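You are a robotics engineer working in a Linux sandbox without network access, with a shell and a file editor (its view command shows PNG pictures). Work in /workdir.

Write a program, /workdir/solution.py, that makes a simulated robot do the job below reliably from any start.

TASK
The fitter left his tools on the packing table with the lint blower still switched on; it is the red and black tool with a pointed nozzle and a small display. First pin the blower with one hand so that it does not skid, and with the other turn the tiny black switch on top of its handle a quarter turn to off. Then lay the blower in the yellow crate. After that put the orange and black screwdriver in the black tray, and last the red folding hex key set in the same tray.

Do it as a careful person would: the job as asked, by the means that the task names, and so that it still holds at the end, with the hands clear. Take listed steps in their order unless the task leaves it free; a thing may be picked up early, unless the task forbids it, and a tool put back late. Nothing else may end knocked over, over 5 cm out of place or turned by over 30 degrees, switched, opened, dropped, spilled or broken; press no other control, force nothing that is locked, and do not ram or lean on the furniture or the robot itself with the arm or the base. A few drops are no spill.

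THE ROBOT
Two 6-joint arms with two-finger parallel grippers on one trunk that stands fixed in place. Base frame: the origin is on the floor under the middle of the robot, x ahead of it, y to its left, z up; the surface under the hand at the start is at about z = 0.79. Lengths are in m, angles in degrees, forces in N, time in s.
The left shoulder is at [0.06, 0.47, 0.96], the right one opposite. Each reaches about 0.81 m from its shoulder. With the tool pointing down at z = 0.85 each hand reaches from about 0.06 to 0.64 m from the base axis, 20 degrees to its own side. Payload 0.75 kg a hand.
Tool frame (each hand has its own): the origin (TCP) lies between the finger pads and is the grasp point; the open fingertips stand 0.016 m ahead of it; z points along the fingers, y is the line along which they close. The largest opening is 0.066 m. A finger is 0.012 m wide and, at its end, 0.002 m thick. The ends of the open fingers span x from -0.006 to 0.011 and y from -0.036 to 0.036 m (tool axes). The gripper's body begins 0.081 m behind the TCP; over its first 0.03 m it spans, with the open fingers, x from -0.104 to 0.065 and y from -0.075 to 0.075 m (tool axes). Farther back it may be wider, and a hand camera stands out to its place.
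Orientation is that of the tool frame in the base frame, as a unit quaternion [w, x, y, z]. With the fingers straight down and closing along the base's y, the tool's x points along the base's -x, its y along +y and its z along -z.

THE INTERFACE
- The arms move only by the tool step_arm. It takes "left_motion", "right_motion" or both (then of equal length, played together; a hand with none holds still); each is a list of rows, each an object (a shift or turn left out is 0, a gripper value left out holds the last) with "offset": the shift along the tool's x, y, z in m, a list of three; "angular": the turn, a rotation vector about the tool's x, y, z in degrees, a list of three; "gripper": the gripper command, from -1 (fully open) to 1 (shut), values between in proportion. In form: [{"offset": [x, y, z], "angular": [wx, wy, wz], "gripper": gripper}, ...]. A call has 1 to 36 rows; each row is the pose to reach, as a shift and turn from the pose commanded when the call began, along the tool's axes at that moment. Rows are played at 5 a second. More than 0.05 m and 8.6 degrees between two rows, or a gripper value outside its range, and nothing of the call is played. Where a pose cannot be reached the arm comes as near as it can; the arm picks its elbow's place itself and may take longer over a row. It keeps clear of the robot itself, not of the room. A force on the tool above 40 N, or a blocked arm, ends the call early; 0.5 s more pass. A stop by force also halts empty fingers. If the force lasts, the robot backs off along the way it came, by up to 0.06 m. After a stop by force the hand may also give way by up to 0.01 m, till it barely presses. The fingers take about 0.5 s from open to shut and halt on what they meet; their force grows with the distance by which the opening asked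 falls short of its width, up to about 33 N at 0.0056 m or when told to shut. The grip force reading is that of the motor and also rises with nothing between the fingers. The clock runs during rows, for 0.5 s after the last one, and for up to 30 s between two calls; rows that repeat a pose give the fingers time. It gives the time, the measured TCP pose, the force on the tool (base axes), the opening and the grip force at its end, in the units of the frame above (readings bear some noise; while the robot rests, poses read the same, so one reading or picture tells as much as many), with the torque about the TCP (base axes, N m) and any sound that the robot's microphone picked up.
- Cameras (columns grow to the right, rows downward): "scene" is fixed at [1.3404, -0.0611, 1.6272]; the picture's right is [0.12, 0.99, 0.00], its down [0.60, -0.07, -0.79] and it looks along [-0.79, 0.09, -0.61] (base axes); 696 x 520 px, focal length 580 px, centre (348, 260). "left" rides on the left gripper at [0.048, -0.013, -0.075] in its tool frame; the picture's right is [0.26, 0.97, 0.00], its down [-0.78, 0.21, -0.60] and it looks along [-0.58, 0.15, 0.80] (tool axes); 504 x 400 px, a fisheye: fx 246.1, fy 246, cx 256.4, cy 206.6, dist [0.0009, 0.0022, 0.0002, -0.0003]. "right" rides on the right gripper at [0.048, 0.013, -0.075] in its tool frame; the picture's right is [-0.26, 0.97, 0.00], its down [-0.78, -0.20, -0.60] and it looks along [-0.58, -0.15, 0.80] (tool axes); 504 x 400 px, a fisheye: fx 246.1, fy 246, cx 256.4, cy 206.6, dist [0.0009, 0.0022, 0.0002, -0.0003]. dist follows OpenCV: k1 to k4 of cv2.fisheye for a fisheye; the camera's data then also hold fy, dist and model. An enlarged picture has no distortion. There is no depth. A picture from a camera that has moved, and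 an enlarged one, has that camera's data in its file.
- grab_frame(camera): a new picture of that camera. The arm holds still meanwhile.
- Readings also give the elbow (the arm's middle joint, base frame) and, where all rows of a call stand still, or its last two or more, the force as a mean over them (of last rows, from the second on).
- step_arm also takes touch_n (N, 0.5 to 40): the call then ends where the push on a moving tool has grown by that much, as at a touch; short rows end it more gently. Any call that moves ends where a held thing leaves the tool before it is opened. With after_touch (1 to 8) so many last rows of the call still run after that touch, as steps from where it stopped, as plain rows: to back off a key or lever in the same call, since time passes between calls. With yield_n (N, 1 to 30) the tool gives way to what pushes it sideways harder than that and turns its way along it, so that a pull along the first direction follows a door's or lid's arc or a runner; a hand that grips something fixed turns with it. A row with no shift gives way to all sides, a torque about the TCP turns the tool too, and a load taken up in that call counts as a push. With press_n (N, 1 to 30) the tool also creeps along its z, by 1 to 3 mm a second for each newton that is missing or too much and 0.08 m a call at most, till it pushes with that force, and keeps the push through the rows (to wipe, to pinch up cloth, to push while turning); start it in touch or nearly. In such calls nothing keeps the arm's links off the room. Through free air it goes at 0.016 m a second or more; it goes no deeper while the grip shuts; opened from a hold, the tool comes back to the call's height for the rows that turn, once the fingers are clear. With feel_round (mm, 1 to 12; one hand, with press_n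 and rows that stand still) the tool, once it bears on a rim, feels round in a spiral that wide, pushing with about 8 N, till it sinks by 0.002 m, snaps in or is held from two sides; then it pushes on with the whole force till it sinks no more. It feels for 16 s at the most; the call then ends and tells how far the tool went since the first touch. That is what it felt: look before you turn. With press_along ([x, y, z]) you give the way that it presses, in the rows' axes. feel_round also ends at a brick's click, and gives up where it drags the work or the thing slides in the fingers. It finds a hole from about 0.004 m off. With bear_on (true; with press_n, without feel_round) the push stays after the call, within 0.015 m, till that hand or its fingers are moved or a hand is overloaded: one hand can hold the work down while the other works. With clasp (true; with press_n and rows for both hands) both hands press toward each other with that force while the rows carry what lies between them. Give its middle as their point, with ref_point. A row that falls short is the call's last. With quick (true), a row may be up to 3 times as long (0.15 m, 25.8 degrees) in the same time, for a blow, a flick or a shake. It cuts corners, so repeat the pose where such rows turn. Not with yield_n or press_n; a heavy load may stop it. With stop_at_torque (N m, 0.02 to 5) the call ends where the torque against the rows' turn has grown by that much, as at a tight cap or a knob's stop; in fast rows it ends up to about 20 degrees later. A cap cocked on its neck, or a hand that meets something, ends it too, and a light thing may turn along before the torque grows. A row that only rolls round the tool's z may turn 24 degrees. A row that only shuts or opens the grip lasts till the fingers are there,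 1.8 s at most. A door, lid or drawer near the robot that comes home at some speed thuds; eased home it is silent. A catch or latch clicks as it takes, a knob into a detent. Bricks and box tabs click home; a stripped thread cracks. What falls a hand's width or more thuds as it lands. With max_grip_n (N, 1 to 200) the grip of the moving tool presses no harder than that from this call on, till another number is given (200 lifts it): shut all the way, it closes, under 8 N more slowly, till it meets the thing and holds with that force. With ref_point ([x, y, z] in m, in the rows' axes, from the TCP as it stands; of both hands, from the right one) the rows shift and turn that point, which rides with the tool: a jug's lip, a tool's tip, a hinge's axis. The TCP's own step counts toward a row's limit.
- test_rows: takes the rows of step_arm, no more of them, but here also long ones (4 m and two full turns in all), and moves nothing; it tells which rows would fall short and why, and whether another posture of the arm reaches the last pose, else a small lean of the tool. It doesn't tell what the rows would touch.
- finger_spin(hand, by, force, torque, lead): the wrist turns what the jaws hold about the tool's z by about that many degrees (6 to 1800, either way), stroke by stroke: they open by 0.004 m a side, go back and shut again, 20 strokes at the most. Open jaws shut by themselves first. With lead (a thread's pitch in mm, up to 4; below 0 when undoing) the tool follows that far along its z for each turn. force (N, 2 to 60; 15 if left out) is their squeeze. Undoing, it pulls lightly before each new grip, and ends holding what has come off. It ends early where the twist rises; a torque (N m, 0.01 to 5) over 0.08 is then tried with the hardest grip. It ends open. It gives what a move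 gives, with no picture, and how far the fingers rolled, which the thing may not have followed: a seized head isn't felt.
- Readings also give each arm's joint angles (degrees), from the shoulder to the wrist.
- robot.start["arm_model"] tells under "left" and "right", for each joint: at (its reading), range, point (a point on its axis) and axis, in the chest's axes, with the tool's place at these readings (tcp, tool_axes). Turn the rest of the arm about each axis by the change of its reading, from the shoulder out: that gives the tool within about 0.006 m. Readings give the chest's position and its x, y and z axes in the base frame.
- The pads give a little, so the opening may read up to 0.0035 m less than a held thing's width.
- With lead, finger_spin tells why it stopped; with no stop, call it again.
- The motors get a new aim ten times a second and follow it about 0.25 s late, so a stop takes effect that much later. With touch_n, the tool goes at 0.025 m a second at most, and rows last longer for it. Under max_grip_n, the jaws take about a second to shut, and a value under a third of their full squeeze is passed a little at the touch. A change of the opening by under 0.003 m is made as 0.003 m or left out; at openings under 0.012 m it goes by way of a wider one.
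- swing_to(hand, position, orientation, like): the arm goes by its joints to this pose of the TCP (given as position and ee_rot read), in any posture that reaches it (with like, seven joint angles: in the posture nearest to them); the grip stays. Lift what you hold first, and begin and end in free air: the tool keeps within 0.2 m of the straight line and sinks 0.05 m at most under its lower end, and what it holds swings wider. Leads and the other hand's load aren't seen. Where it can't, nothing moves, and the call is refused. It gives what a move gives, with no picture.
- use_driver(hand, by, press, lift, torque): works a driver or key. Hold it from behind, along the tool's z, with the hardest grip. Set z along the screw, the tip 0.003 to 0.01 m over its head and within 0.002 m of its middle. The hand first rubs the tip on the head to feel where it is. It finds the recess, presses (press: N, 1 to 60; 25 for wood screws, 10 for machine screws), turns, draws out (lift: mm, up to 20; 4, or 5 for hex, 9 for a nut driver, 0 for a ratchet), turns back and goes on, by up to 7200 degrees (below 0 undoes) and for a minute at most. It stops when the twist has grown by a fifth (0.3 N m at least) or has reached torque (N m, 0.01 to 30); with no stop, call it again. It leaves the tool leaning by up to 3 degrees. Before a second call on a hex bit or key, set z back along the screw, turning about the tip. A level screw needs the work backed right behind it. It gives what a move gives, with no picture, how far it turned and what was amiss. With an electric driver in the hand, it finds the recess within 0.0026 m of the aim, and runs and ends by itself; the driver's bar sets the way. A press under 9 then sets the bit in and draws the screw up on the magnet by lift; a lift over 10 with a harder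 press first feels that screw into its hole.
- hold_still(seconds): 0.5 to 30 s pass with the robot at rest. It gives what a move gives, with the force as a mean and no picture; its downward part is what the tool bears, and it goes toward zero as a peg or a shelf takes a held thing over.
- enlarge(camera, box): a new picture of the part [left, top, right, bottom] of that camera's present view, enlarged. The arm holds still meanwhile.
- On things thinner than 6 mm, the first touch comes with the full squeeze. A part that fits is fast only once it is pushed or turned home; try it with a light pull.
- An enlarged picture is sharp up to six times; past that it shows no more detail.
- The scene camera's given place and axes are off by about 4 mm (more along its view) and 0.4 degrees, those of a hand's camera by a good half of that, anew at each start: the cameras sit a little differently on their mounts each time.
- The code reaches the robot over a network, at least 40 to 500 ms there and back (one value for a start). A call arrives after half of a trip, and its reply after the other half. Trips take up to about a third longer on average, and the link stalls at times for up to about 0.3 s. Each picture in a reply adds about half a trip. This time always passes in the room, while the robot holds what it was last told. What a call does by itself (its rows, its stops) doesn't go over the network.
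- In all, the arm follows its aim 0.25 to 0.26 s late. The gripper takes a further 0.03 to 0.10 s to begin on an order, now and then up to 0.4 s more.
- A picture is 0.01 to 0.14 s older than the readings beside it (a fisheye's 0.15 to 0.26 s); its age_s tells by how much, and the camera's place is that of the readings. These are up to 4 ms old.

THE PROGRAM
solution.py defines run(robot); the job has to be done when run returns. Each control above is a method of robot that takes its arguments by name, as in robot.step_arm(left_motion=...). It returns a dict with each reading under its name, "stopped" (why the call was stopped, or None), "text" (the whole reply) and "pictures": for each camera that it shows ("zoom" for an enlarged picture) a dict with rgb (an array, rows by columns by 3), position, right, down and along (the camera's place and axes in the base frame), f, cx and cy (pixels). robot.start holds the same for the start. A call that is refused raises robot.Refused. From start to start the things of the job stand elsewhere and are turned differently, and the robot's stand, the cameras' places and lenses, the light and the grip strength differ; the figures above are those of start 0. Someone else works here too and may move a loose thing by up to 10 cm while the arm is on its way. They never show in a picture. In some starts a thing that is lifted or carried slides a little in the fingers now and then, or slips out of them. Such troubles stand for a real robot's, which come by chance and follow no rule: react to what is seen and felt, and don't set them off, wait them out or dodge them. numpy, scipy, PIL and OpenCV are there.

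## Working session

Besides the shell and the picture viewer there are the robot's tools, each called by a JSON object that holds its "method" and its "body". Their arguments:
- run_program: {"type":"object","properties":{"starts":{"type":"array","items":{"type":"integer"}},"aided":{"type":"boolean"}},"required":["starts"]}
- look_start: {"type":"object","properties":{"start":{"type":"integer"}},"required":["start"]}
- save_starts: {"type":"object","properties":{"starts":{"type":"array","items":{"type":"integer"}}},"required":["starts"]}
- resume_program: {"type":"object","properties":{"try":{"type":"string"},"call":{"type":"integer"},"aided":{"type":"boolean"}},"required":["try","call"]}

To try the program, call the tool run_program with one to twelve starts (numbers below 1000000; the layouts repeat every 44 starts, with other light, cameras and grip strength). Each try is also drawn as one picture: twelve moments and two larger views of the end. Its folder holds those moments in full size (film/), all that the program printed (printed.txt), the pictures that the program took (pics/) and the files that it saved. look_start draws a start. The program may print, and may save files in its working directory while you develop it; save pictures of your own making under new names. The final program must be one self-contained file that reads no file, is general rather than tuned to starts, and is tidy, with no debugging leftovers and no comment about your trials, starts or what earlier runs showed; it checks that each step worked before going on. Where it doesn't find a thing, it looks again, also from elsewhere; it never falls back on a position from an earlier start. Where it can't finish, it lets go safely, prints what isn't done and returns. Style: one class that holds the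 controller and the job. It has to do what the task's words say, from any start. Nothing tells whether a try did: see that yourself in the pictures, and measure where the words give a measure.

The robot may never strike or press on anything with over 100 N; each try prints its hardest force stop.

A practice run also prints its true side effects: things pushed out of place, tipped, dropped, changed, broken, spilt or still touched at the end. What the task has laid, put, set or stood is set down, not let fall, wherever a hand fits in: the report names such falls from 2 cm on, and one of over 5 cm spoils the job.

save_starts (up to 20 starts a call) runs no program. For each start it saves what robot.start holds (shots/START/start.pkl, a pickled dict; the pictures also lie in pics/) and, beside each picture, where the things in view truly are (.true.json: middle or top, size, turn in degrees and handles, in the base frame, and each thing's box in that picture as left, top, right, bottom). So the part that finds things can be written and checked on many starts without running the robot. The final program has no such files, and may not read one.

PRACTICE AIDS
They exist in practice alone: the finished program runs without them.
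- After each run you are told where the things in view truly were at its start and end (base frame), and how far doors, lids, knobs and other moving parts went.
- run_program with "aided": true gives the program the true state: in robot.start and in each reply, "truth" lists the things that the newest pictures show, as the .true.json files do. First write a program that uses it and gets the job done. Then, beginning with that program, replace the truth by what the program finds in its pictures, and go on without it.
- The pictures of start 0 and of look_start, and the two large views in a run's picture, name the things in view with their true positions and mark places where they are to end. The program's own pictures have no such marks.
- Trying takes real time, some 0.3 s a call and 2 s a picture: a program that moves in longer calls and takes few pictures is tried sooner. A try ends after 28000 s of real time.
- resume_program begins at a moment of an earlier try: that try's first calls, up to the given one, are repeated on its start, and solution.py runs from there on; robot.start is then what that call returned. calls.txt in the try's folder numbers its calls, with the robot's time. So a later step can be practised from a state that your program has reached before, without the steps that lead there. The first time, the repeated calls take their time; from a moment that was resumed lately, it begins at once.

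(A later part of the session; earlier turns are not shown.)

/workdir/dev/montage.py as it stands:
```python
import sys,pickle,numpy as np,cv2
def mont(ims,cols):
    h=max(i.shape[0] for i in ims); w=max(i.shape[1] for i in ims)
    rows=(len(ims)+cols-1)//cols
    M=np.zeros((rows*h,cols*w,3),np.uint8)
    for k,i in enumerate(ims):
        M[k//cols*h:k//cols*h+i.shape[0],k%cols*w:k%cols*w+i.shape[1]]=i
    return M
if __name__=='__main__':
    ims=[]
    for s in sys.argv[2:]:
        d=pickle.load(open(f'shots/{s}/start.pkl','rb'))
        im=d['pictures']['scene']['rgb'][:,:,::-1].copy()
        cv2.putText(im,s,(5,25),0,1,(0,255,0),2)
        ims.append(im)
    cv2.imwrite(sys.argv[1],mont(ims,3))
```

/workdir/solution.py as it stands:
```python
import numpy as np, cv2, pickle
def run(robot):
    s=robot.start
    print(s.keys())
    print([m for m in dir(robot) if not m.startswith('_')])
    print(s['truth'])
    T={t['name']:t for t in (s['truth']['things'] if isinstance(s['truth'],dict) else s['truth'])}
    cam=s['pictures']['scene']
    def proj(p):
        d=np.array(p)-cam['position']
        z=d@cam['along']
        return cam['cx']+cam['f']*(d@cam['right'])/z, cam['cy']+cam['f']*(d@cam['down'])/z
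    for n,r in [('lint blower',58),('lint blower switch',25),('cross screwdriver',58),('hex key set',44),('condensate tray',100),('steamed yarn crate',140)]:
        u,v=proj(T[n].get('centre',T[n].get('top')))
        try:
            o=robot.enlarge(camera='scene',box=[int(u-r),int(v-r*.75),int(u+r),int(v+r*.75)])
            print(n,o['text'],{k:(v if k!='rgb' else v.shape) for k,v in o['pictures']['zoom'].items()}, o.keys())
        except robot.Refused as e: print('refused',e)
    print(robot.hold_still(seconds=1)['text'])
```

{"method": "run_program", "body": {"starts": [0], "aided": true}}

```text
start 0: the program ran to its end; ended at 3 s after 7 calls; force stops 0; side effects: none; picture: runs/004_start0/film.png
truly, at the start (base frame, m): lint blower middle [0.411, 0.072, 0.807], turned -46.0 degrees; lint blower switch middle [0.354, 0.131, 0.835], turned to 90.0 degrees (shut 0.0, open 90.0); steamed yarn crate top [0.491, 0.564, 0.794], turned -160.0 degrees; cross screwdriver middle [0.264, -0.153, 0.805], turned -117.0 degrees; condensate tray top [0.573, -0.315, 0.794], turned -72.0 degrees; hex key set middle [0.599, -0.054, 0.804], turned -30.0 degrees; wax ring middle [0.65, 0.109, 0.798], turned -90.0 degrees
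truly, at the end (base frame, m): lint blower middle [0.411, 0.072, 0.807], turned -46.0 degrees; lint blower switch middle [0.354, 0.131, 0.835], turned to 90.0 degrees (shut 0.0, open 90.0); steamed yarn crate top [0.491, 0.564, 0.794], turned -160.0 degrees; cross screwdriver middle [0.264, -0.153, 0.805], turned -117.0 degrees; condensate tray top [0.573, -0.315, 0.794], turned -72.0 degrees; hex key set middle [0.599, -0.054, 0.804], turned -30.0 degrees; wax ring middle [0.65, 0.109, 0.798], turned -90.0 degrees
truly, parts that move: lint blower switch turns from 0 (shut) to 90 (open) degrees: 90 at the start, 90 to 90 on the way, 90 at the end
lint blower switch 13.92 times; it has an f, cx and cy of its own {'position': array([ 1.3404, -0.0611,  1.6272]), 'right': array([0.1193, 0.9929, 0.    ]), 'down': array([ 0.6047, -0.0727, -0.7932]), 'along': array([-0.7875,  0.0946, -0.609 ]), 'f': 8073.9, 'cx': -111.4, 'cy': 155.6, 'age_s': 0.035, 'rgb': (520, 696, 3)} dict_keys(['stopped', 'text', '13.92 times; it has an f, cx and cy of its own', 'truth', 'pictures'])
cross screwdriver 5.98 times; it has an f, cx and cy of its own {'position': array([ 1.3404, -0.0611,  1.6272]), 'right': array([0.1193, 0.9929, 0.    ]), 'down': array([ 0.6047, -0.0727, -0.7932]), 'along': array([-0.7875,  0.0946, -0.609 ]), 'f': 3466.8, 'cx': 921.8, 'cy': 245.1, 'age_s': 0.048, 'rgb': (520, 696, 3)} dict_keys(['stopped', 'text', '5.98 times; it has an f, cx and cy of its own', 'truth', 'pictures'])
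hex key set 7.88 times; it has an f, cx and cy of its own {'position': array([ 1.3404, -0.0611,  1.6272]), 'right': array([0.1193, 0.9929, 0.    ]), 'down': array([ 0.6047, -0.0727, -0.7932]), 'along': array([-0.7875,  0.0946, -0.609 ]), 'f': 4569.9, 'cx': 694.7, 'cy': -598.8, 'age_s': 0.04, 'rgb': (520, 696, 3)} dict_keys(['stopped', 'text', '7.88 times; it has an f, cx and cy of its own', 'truth', 'pictures'])
condensate tray 3.47 times; it has an f, cx and cy of its own {'position': array([ 1.3404, -0.0611,  1.6272]), 'right': array([0.1193, 0.9929, 0.    ]), 'down': array([ 0.6047, -0.0727, -0.7932]), 'along': array([-0.7875,  0.0946, -0.609 ]), 'f': 2010.8, 'cx': 985.9, 'cy': -135.2, 'age_s': 0.033, 'rgb': (520, 696, 3)} dict_keys(['stopped', 'text', '3.47 times; it has an f, cx and cy of its own', 'truth', 'pictures'])
refused 731 is not a number from 0 to 696
clock: 2.5
left_position: [0.3189, 0.1545, 1.0657]
left_ee_rot: [-0.004, -0.001, 1.0, 0.005]
left_force: [3.0, -2.3, 2.6]
left_mean force: [2.06, -2.63, 2.47]
left_wrist_torque: [0.29, 0.2, 0.02]
left_width: 0.0659
left_finger_force: 0.0
left_joint angles: [50.6, 10.2, 0.0, 75.8, 0.1, 94.8, 50.6]
left_elbow: [0.131, 0.3838, 1.2451]
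right_position: [0.2675, -0.1127, 1.0986]
right_ee_rot: [-0.003, 0.0, 1.0, -0.005]
right_force: [-2.7, -4.6, -4.0]
right_mean force: [-2.71, -4.16, -3.73]
right_wrist_torque: [0.2, -0.03, 0.02]
right_width: 0.0659
right_finger_force: 0.1
right_joint angles: [59.9, 12.2, 0.0, 66.8, 0.0, 101.8, 59.8]
right_elbow: [0.1212, -0.3649, 1.2408]
chest position: [0.0, -0.0, 0.9601]
chest axes: [[1.0, 0.0, 0.0], [0.0, 1.0, 0.0], [0.0, 0.0, 1.0]]
```

```bash
cd /workdir; ls -R runs/004_start0; cat runs/004_start0/calls.txt; head -c 2500 runs/004_start0/printed.txt; cat > dev/mm.py <<'E'
import sys,cv2
sys.path.insert(0,'/workdir/dev')
from montage import mont
cols=int(sys.argv[2])
ims=[]
for f in sys.argv[3:]:
    im=cv2.imread(f); cv2.putText(im,f.split('/')[-1][:-4],(5,20),0,.6,(0,255,0),1); ims.append(im)
cv2.imwrite(sys.argv[1],mont(ims,cols))
E
python3 dev/mm.py dev/m.png 2 $(ls runs/004_start0/pics/*zoom*.png | head -4)
```

```text
runs/004_start0:
calls.txt
film
film.png
pics
printed.txt
solution.py

runs/004_start0/film:
00_0s.png
01_0s.png
02_0s.png
03_0s.png
04_0s.png
05_0s.png
06_3s.png
07_3s.png
08_3s.png
09_3s.png
10_3s.png
11_3s.png

runs/004_start0/pics:
000_left.json
000_left.png
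000_right.json
000_right.png
000_scene.json
000_scene.png
001_zoom.json
001_zoom.png
002_zoom.json
002_zoom.png
003_zoom.json
003_zoom.png
004_zoom.json
004_zoom.png
005_zoom.json
005_zoom.png
1 0.1 s enlarge
2 0.3 s enlarge
3 0.5 s enlarge
4 0.6 s enlarge
5 0.8 s enlarge
6 2.5 s hold_still
dict_keys(['stopped', 'text', 'clock', 'left_position', 'left_ee_rot', 'left_force', 'left_wrist_torque', 'left_width', 'left_finger_force', 'left_joint angles', 'left_elbow', 'right_position', 'right_ee_rot', 'right_force', 'right_wrist_torque', 'right_width', 'right_finger_force', 'right_joint angles', 'right_elbow', 'chest position', 'chest axes', 'truth', 'pictures', 'arm_model'])
['Refused', 'start']
[{'name': 'lint blower', 'centre': [0.411, 0.072, 0.807], 'size': [0.245, 0.056, 0.034], 'yaw': -46.0, 'tilt': 0, 'foot_top_z': [0.79, 0.824], 'handles': [[0.357, 0.128, 0.805]]}, {'name': 'lint blower switch', 'centre': [0.354, 0.131, 0.835], 'handles': [[0.354, 0.131, 0.84]], 'moves': 'turns', 'axis': [0.0, 0.0, -1.0], 'pivot': [0.354, 0.131, 0.82], 'now': 90.0, 'shut_open': [0.0, 90.0]}, {'name': 'steamed yarn crate', 'top': [0.491, 0.564, 0.794], 'size': [0.384, 0.244], 'yaw': -160.0}, {'name': 'cross screwdriver', 'centre': [0.264, -0.153, 0.805], 'size': [0.204, 0.034, 0.031], 'yaw': -117.0, 'tilt': 0, 'foot_top_z': [0.79, 0.821], 'handles': [[0.29, -0.103, 0.805]]}, {'name': 'condensate tray', 'top': [0.573, -0.315, 0.794], 'size': [0.234, 0.164], 'yaw': -72.0}, {'name': 'hex key set', 'centre': [0.599, -0.054, 0.804], 'size': [0.105, 0.036, 0.028], 'yaw': -30.0, 'tilt': 0, 'foot_top_z': [0.79, 0.818]}, {'name': 'wax ring', 'centre': [0.65, 0.109, 0.798], 'size': [0.039, 0.039, 0.016], 'yaw': -90.0, 'tilt': 0, 'foot_top_z': [0.79, 0.806]}]
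lint blower 5.98 times; it has an f, cx and cy of its own {'position': array([ 1.3404, -0.0611,  1.6272]), 'right': array([0.1193, 0.9929, 0.    ]), 'down': array([ 0.6047, -0.0727, -0.7932]), 'along': array([-0.7875,  0.0946, -0.609 ]), 'f': 3466.8, 'cx': 294.2, 'cy': 41.8, 'age_s': 0.033, 'rgb': (520, 696, 3)} dict_keys(['stopped', 'text', '5.98 times; it has an f, cx and cy of its own', 'truth', 'pictures'])
lint blower switch 13.92 times; it has an f, cx and cy of its own {'position': array([ 1.3404, -0.0611,  1.6272]), 'right': array([0.1193, 0.9929, 0.    ]), 'down': array([ 0.6047, -0.0727, -0.7932]), 'along': array([-0.7875,  0.0946, -0.609 ]), 'f': 8073.9, 'cx': -111.4, 'cy': 155.6, 'age_s': 0.035, 'rgb': (520, 696, 3)} dict_keys(['stopped', 'text', '13.92 times; it has an f, cx and cy of its own', 'truth', 'pictures'])
cross screwdriver 5.98 times; it has an f, cx and cy of its own {'position': array([ 1.3404, -0.0611,  1.6272]), 'right': array([0.1193, 0.9929, 0.    ]), 'down': array([ 0.6047, -0.0727,
```

View /workdir/dev/m.png

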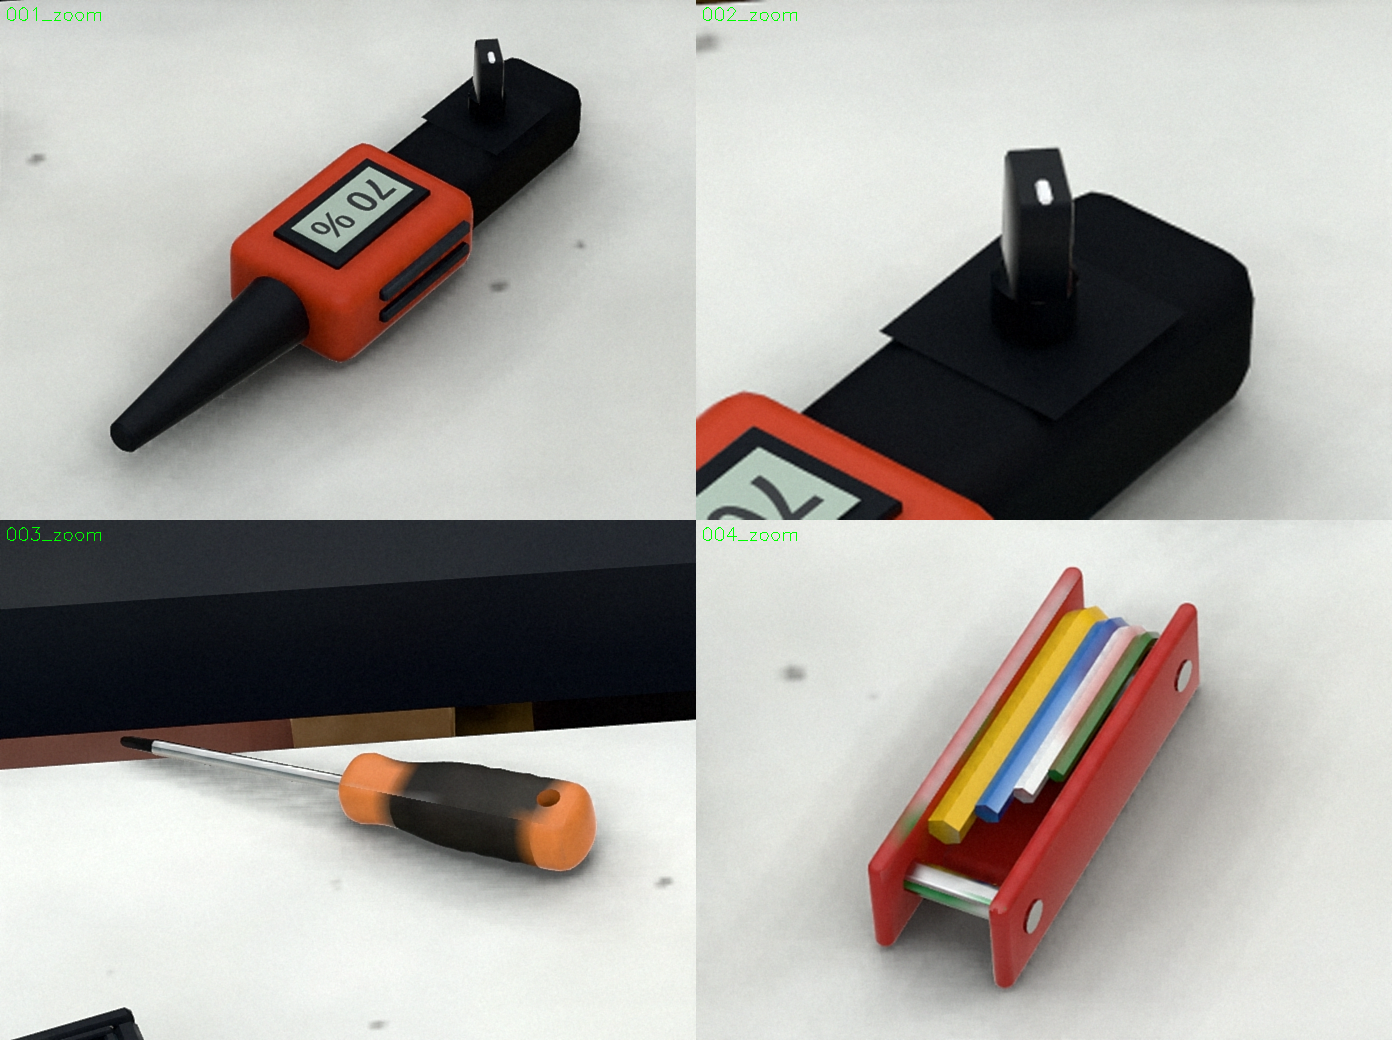

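```bash
cd /workdir; cat > dev/base.py <<'E'
import numpy as np, cv2, pickle, time
from scipy.spatial.transform import Rotation as Rot
np.set_printoptions(precision=4,suppress=True,linewidth=200)
def q2R(q): return Rot.from_quat([q[1],q[2],q[3],q[0]]).as_matrix()
def R2q(R):
    x,y,z,w=Rot.from_matrix(R).as_quat(); return [float(w),float(x),float(y),float(z)]
def Rz(d): return Rot.from_euler('z',d,degrees=True).as_matrix()
DOWN=np.diag([-1.,1.,-1.])
def toolR(yaw,lean=0,ldir=0):
    a=np.radians(ldir)
    return Rot.from_rotvec(np.radians(lean)*np.array([np.sin(a),-np.cos(a),0])).as_matrix()@Rz(yaw)@DOWN
class B:
    def __init__(s,robot):
        s.r=robot; s.last=robot.start; s.log=[]
        s.cmd={h:s.pose(h) for h in ('left','right')}
        s.T={t['name']:t for t in robot.start.get('truth',[])}
    def pose(s,h): return np.array(s.last[h+'_position']),q2R(s.last[h+'_ee_rot'])
    def rec(s,tag,o):
        s.log.append((tag,{k:v for k,v in o.items()},{h:(c[0].copy(),c[1].copy()) for h,c in s.cmd.items()}))
    def show(s,h,tag=''):
        p,R=s.pose(h); pc,Rc=s.cmd[h]; o=s.last
        print(tag,h,'t',o['clock'],'p',p,'err mm',np.round((p-pc)*1000,1),'deg',np.round(Rot.from_matrix(R@Rc.T).as_rotvec(degrees=True),1),'F',o[h+'_force'],'T',o[h+'_wrist_torque'],'w',o[h+'_width'],o[h+'_finger_force'],'q',o[h+'_joint angles'],o['stopped'],list(o.get('pictures',{})))
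    def move(s,h,p=None,R=None,g=None,step=0.04,ang=8,hold=0,tag='',**kw):
        pc,Rc=s.cmd[h]
        p=pc if p is None else np.array(p,float); R=Rc if R is None else R
        d=Rc.T@(p-pc); w=Rot.from_matrix(Rc.T@R).as_rotvec(degrees=True)
        n=int(max(1,np.ceil(np.linalg.norm(d)/step),np.ceil(np.linalg.norm(w)/ang)))
        rows=[dict(offset=list(map(float,d*k/n)),angular=list(map(float,w*k/n))) for k in list(range(1,n+1))+[n]*hold]
        if g is not None:
            for r in rows: r['gripper']=g
        t=time.time()
        o=s.r.step_arm(**{h+'_motion':rows},**kw)
        s.last=o; s.cmd[h]=(p,R); s.rec(tag,o); s.show(h,tag+' %.1fs'%(time.time()-t))
        extra=[l for l in o['text'].split('\n') if not l.startswith(('left_','right_','clock','chest'))]
        if extra: print('   ',extra)
        return o
    def swing(s,h,p,R,tag=''):
        t=time.time()
        o=s.r.swing_to(hand=h,position=list(map(float,p)),orientation=R2q(R))
        s.last=o; s.cmd[h]=(np.array(p,float),R); s.rec(tag,o); s.show(h,tag+' swing %.1fs'%(time.time()-t))
    def grab(s,c,tag=''):
        t=time.time()
        o=s.r.grab_frame(camera=c); s.rec(tag,o); print('grab %.1fs'%(time.time()-t),o['text'][:200]); return o['pictures'][c]
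    def zoom(s,c,box,tag=''):
        o=s.r.enlarge(camera=c,box=[int(b) for b in box]); s.rec(tag,o); return o['pictures']['zoom']
    def zoomat(s,p,r,tag=''):
        cam=s.r.start['pictures'].get('scene') or s.scene
        d=np.array(p)-cam['position']; z=d@cam['along']
        u,v=cam['cx']+cam['f']*(d@cam['right'])/z, cam['cy']+cam['f']*(d@cam['down'])/z
        u=np.clip(u,r,696-r); v=np.clip(v,r*.75,520-r*.75)
        return s.zoom('scene',[u-r,v-r*.75,u+r,v+r*.75],tag)
    def save(s): pickle.dump(s.log,open('log.pkl','wb'))
E
cat > dev/e1.py <<'E'
def run(robot):
    b=B(robot)
    sw=np.array(b.T['lint blower switch']['centre'])
    try:
        b.move('right',[0.25,-0.4,1.05],toolR(0))
        b.move('left',sw+[0,0,0.15],toolR(0))
        b.grab('left')
        b.zoomat(sw+[0,0,0.2],110)
        b.move('left',sw+[0,0,0.08],toolR(0),hold=2)
        b.grab('left')
        b.zoom('left',[176,60,336,180])
        b.move('left',sw+[0.05,0,0.06],toolR(0),hold=2)
        b.grab('left')
        b.zoom('left',[176,10,336,130])
        b.move('left',sw+[0,0,0.08],toolR(-46),hold=2)
        b.grab('left')
        b.move('left',sw+[0,0,0.08],toolR(-90),hold=2)
        b.grab('left')
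        b.zoomat(sw+[0,0,0.15],110)
        for d in [[0.002,0,0],[0.002,0,0],[0.002,0,0],[0.002,0,0],[-0.002,0,0],[-0.002,0,0],[-0.002,0,0],[-0.002,0,0],[0,0,0.003],[0,0,0.003],[0,0,0.003]]:
            b.move('left',b.cmd['left'][0]+d,hold=1)
        b.move('left',g=1,hold=3)
        b.grab('left')
        b.zoomat(sw+[0,0,0.15],110)
        print(robot.test_rows(left_motion=[dict(offset=[0,0.5,0])])['text'])
        print(robot.test_rows(left_motion=[dict(offset=[0,0.05,0]),dict(offset=[0.5,0,0])]))
    finally:
        b.save()
E
cat dev/base.py dev/e1.py > solution.py
```

```text
(no output)
```

{"method": "run_program", "body": {"starts": [0], "aided": true}}

```text
start 0: the program ran to its end; ended at 26 s after 31 calls; force stops 0; side effects: none; picture: runs/005_start0/film.png
truly, at the start (base frame, m): lint blower middle [0.411, 0.072, 0.807], turned -46.0 degrees; lint blower switch middle [0.354, 0.131, 0.835], turned to 90.0 degrees (shut 0.0, open 90.0); steamed yarn crate top [0.491, 0.564, 0.794], turned -160.0 degrees; cross screwdriver middle [0.264, -0.153, 0.805], turned -117.0 degrees; condensate tray top [0.573, -0.315, 0.794], turned -72.0 degrees; hex key set middle [0.599, -0.054, 0.804], turned -30.0 degrees; wax ring middle [0.65, 0.109, 0.798], turned -90.0 degrees
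truly, at the end (base frame, m): lint blower middle [0.411, 0.072, 0.807], turned -46.0 degrees; lint blower switch middle [0.354, 0.131, 0.835], turned to 90.0 degrees (shut 0.0, open 90.0); steamed yarn crate top [0.491, 0.564, 0.794], turned -160.0 degrees; cross screwdriver middle [0.264, -0.153, 0.805], turned -117.0 degrees; condensate tray top [0.573, -0.315, 0.794], turned -72.0 degrees; hex key set middle [0.599, -0.054, 0.804], turned -30.0 degrees; wax ring middle [0.65, 0.109, 0.798], turned -90.0 degrees; condensate tray middle [0.573, -0.315, 0.82], turned -72.0 degrees
truly, parts that move: lint blower switch turns from 0 (shut) to 90 (open) degrees: 90 at the start, 90 to 90 on the way, 90 at the end
-11.9] deg [ 1.1  0.8 -0. ] F [5.8, -5.7, -5.6] T [-0.25, -0.3, -0.02] w 0.0659 0.0 q [49.1, 23.2, 0.0, 87.6, -0.2, 70.5, -40.9] None []
    ["left joints allow a turn about the tool's z of: [130.0, -210.0]"]
 1.3s left t 22.3 p [0.3535 0.1322 0.9084] err mm [ -0.5   1.2 -12.6] deg [ 1.2  0.9 -0. ] F [3.3, -3.5, -7.6] T [-0.22, -0.3, -0.05] w 0.0659 0.0 q [49.1, 22.9, 0.0, 87.6, -0.2, 70.9, -40.9] None []
    ["left joints allow a turn about the tool's z of: [130.0, -210.0]"]
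 1.4s left t 23.3 p [0.3527 0.1333 0.911 ] err mm [ -1.3   2.3 -13. ] deg [ 1.4  1.1 -0. ] F [1.4, -0.4, -9.1] T [-0.26, -0.3, -0.05] w 0.0659 0.0 q [49.1, 22.6, 0.0, 87.5, -0.2, 71.5, -40.9] None []
    ["left joints allow a turn about the tool's z of: [130.0, -210.0]"]
 2.1s left t 25.1 p [0.3527 0.1332 0.9117] err mm [ -1.3   2.2 -12.3] deg [ 1.4  1.1 -0. ] F [-0.7, 0.6, -8.7] T [-0.21, -0.25, 0.0] w 0.0 26.1 q [49.1, 22.6, 0.0, 87.4, -0.2, 71.7, -40.9] None []
    ["left joints allow a turn about the tool's z of: [130.0, -210.0]"]
grab 0.7s taken
left hand would fall short: row 1 (row 1: the arm is stretched; short by 0.321 m and 0.0 degrees; no clear posture reaches the last pose from here)
{'stopped': None, 'text': 'every row is in reach', 'every row is in reach': '', 'truth': [{'name': 'lint blower', 'centre': [0.411, 0.072, 0.807], 'size': [0.245, 0.056, 0.034], 'yaw': -46.0, 'tilt': 0, 'foot_top_z': [0.79, 0.824], 'handles': [[0.357, 0.128, 0.805]]}, {'name': 'lint blower switch', 'centre': [0.354, 0.131, 0.835], 'handles': [[0.354, 0.131, 0.84]], 'moves': 'turns', 'axis': [0.0, 0.0, -1.0], 'pivot': [0.354, 0.131, 0.82], 'now': 90.0, 'shut_open': [0.0, 90.0]}, {'name': 'steamed yarn crate', 'top': [0.491, 0.564, 0.794], 'size': [0.384, 0.244], 'yaw': -160.0}, {'name': 'cross screwdriver', 'centre': [0.264, -0.153, 0.805], 'size': [0.204, 0.034, 0.031], 'yaw': -117.0, 'tilt': 0, 'foot_top_z': [0.79, 0.821], 'handles': [[0.29, -0.103, 0.805]]}, {'name': 'condensate tray', 'top': [0.573, -0.315, 0.794], 'size': [0.234, 0.164], 'yaw': -72.0}, {'name': 'hex key set', 'centre': [0.599, -0.054, 0.804], 'size': [0.105, 0.036, 0.028], 'yaw': -30.0, 'tilt': 0, 'foot_top_z': [0.79, 0.818]}, {'name': 'wax ring', 'centre': [0.65, 0.109, 0.798], 'size': [0.039, 0.039, 0.016],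 'yaw': -90.0, 'tilt': 0, 'foot_top_z': [0.79, 0.806]}, {'name': 'condensate tray', 'centre': [0.573, -0.315, 0.82], 'size': [0.266, 0.196, 0.06], 'yaw': -72.0, 'tilt': 0, 'foot_top_z': [0.79, 0.85]}], 'pictures': {}}
```

```bash
cd /workdir; grep -v "joints allow" runs/005_start0/printed.txt | cut -c1-230 | head -32; ls runs/005_start0/pics/*.png;  python3 dev/mm.py dev/m.png 3 $(ls runs/005_start0/pics/*.png | grep -v 000_)
```

```text
 2.9s right t 2.2 p [ 0.2519 -0.3976  1.0501] err mm [1.9 2.4 0.1] deg [0.3 0.7 0.1] F [8.7, 4.1, 7.0] T [-0.21, 0.35, -0.01] w 0.0659 0.1 q [20.0, -28.9, 0.0, 119.2, 0.6, 90.3, 19.9] None []
 1.5s left t 3.4 p [0.3521 0.1306 0.9926] err mm [-1.9 -0.4  7.6] deg [-0.5 -0.5  0.2] F [1.0, -1.9, 5.4] T [0.23, 0.17, 0.03] w 0.0659 0.0 q [49.2, 17.7, 0.0, 79.1, 0.1, 82.6, 49.4] None []
grab 0.8s taken
 1.8s left t 5.1 p [0.3552 0.1282 0.9234] err mm [ 1.2 -2.8  8.4] deg [-0.6 -0.6  0.2] F [1.3, -2.7, 5.5] T [0.29, 0.19, -0.01] w 0.0659 0.1 q [49.2, 21.3, 0.0, 87.2, 0.0, 70.8, 49.4] None []
grab 0.8s taken
 1.9s left t 6.9 p [0.4019 0.1292 0.8975] err mm [-2.1 -1.8  2.5] deg [-0.2 -0.1  0.2] F [-13.4, 12.1, -1.9] T [-0.17, -0.31, 0.0] w 0.0659 0.0 q [44.9, 29.0, 0.0, 79.7, 0.1, 71.1, 45.0] None []
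grab 0.6s taken
 2.8s left t 9.4 p [0.3545 0.1302 0.9047] err mm [  0.5  -0.8 -10.3] deg [0.9 0.7 0.2] F [11.1, -12.1, -2.9] T [-0.21, -0.31, 0.02] w 0.0659 0.1 q [49.1, 23.4, 0.0, 87.5, -0.1, 70.3, 3.3] None []
grab 0.7s taken
 2.8s left t 11.8 p [0.3543 0.1313 0.905 ] err mm [  0.3   0.3 -10. ] deg [1.1 0.8 0.4] F [14.0, -14.7, -1.5] T [0.2, 0.28, 0.07] w 0.0659 0.0 q [49.1, 23.3, 0.0, 87.7, -0.2, 70.4, -40.5] None []
grab 0.8s taken
 1.2s left t 13.1 p [0.3543 0.1313 0.905 ] err mm [ -1.7   0.3 -10. ] deg [1.1 0.8 0.2] F [1.0, -0.4, -6.7] T [-0.23, -0.07, 0.06] w 0.0659 0.0 q [49.1, 23.3, 0.0, 87.7, -0.2, 70.4, -40.6] None []
 1.2s left t 14.1 p [0.3552 0.1311 0.9063] err mm [-2.8  0.1 -8.7] deg [1.1 0.7 0.2] F [-2.7, 3.1, -6.5] T [-0.33, -0.18, 0.06] w 0.0659 0.1 q [49.0, 23.3, 0.0, 87.5, -0.2, 70.5, -40.8] None []
 1.2s left t 15.1 p [0.3578 0.1313 0.908 ] err mm [-2.2  0.3 -7. ] deg [0.8 0.5 0.2] F [-5.7, 4.8, -6.3] T [-0.3, -0.18, 0.09] w 0.0659 0.2 q [48.7, 23.2, 0.0, 87.1, -0.2, 70.6, -41.1] None []
 1.3s left t 16.2 p [0.3593 0.1311 0.9096] err mm [-2.7  0.1 -5.4] deg [0.6 0.4 0.2] F [-6.5, 5.9, -5.1] T [-0.33, -0.16, 0.1] w 0.0659 0.0 q [48.6, 23.2, 0.0, 86.8, -0.2, 70.7, -41.2] None []
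 1.2s left t 17.2 p [0.3593 0.131  0.9096] err mm [-0.7  0.  -5.4] deg [0.6 0.4 0.2] F [-3.0, 1.7, -3.1] T [-0.11, 0.0, 0.07] w 0.0659 0.0 q [48.6, 23.2, 0.0, 86.8, -0.2, 70.7, -41.2] None []
 1.5s left t 18.2 p [0.3589 0.1306 0.9096] err mm [ 0.9 -0.4 -5.4] deg [0.6 0.4 0.2] F [6.2, -6.5, -0.5] T [0.11, 0.21, -0.02] w 0.0659 0.1 q [48.7, 23.3, 0.0, 86.8, -0.2, 70.7, -41.2] None []
 1.2s left t 19.2 p [0.3568 0.1302 0.9079] err mm [ 0.8 -0.8 -7.1] deg [ 0.6  0.5 -0. ] F [11.8, -11.3, 0.6] T [0.15, 0.2, 0.01] w 0.0659 0.0 q [48.9, 23.3, 0.0, 87.1, -0.2, 70.5, -41.0] None []
 1.2s left t 20.2 p [0.3545 0.1313 0.9056] err mm [ 0.5  0.3 -9.4] deg [ 1.1  0.7 -0. ] F [13.7, -13.7, -1.0] T [0.35, 0.16, -0.03] w 0.0659 0.0 q [49.1, 23.3, 0.0, 87.6, -0.2, 70.4, -40.9] None []
 1.2s left t 21.2 p [0.3543 0.1315 0.9061] err mm [  0.3   0.5 -11.9] deg [ 1.1  0.8 -0. ] F [5.8, -5.7, -5.6] T [-0.25, -0.3, -0.02] w 0.0659 0.0 q [49.1, 23.2, 0.0, 87.6, -0.2, 70.5, -40.9] None []
 1.3s left t 22.3 p [0.3535 0.1322 0.9084] err mm [ -0.5   1.2 -12.6] deg [ 1.2  0.9 -0. ] F [3.3, -3.5, -7.6] T [-0.22, -0.3, -0.05] w 0.0659 0.0 q [49.1, 22.9, 0.0, 87.6, -0.2, 70.9, -40.9] None []
 1.4s left t 23.3 p [0.3527 0.1333 0.911 ] err mm [ -1.3   2.3 -13. ] deg [ 1.4  1.1 -0. ] F [1.4, -0.4, -9.1] T [-0.26, -0.3, -0.05] w 0.0659 0.0 q [49.1, 22.6, 0.0, 87.5, -0.2, 71.5, -40.9] None []
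 2.1s left t 25.1 p [0.3527 0.1332 0.9117] err mm [ -1.3   2.2 -12.3] deg [ 1.4  1.1 -0. ] F [-0.7, 0.6, -8.7] T [-0.21, -0.25, 0.0] w 0.0 26.1 q [49.1, 22.6, 0.0, 87.4, -0.2, 71.7, -40.9] None []
grab 0.7s taken
left hand would fall short: row 1 (row 1: the arm is stretched; short by 0.321 m and 0.0 degrees; no clear posture reaches the last pose from here)
{'stopped': None, 'text': 'every row is in reach', 'every row is in reach': '', 'truth': [{'name': 'lint blower', 'centre': [0.411, 0.072, 0.807], 'size': [0.245, 0.056, 0.034], 'yaw': -46.0, 'tilt': 0, 'foot_top_z': [0.79, 0.824]
runs/005_start0/pics/000_left.png
runs/005_start0/pics/000_right.png
runs/005_start0/pics/000_scene.png
runs/005_start0/pics/003_left.png
runs/005_start0/pics/004_zoom.png
runs/005_start0/pics/007_left.png
runs/005_start0/pics/008_zoom.png
runs/005_start0/pics/010_left.png
runs/005_start0/pics/011_zoom.png
runs/005_start0/pics/013_left.png
runs/005_start0/pics/016_left.png
runs/005_start0/pics/017_zoom.png
runs/005_start0/pics/032_left.png
runs/005_start0/pics/033_zoom.png
```

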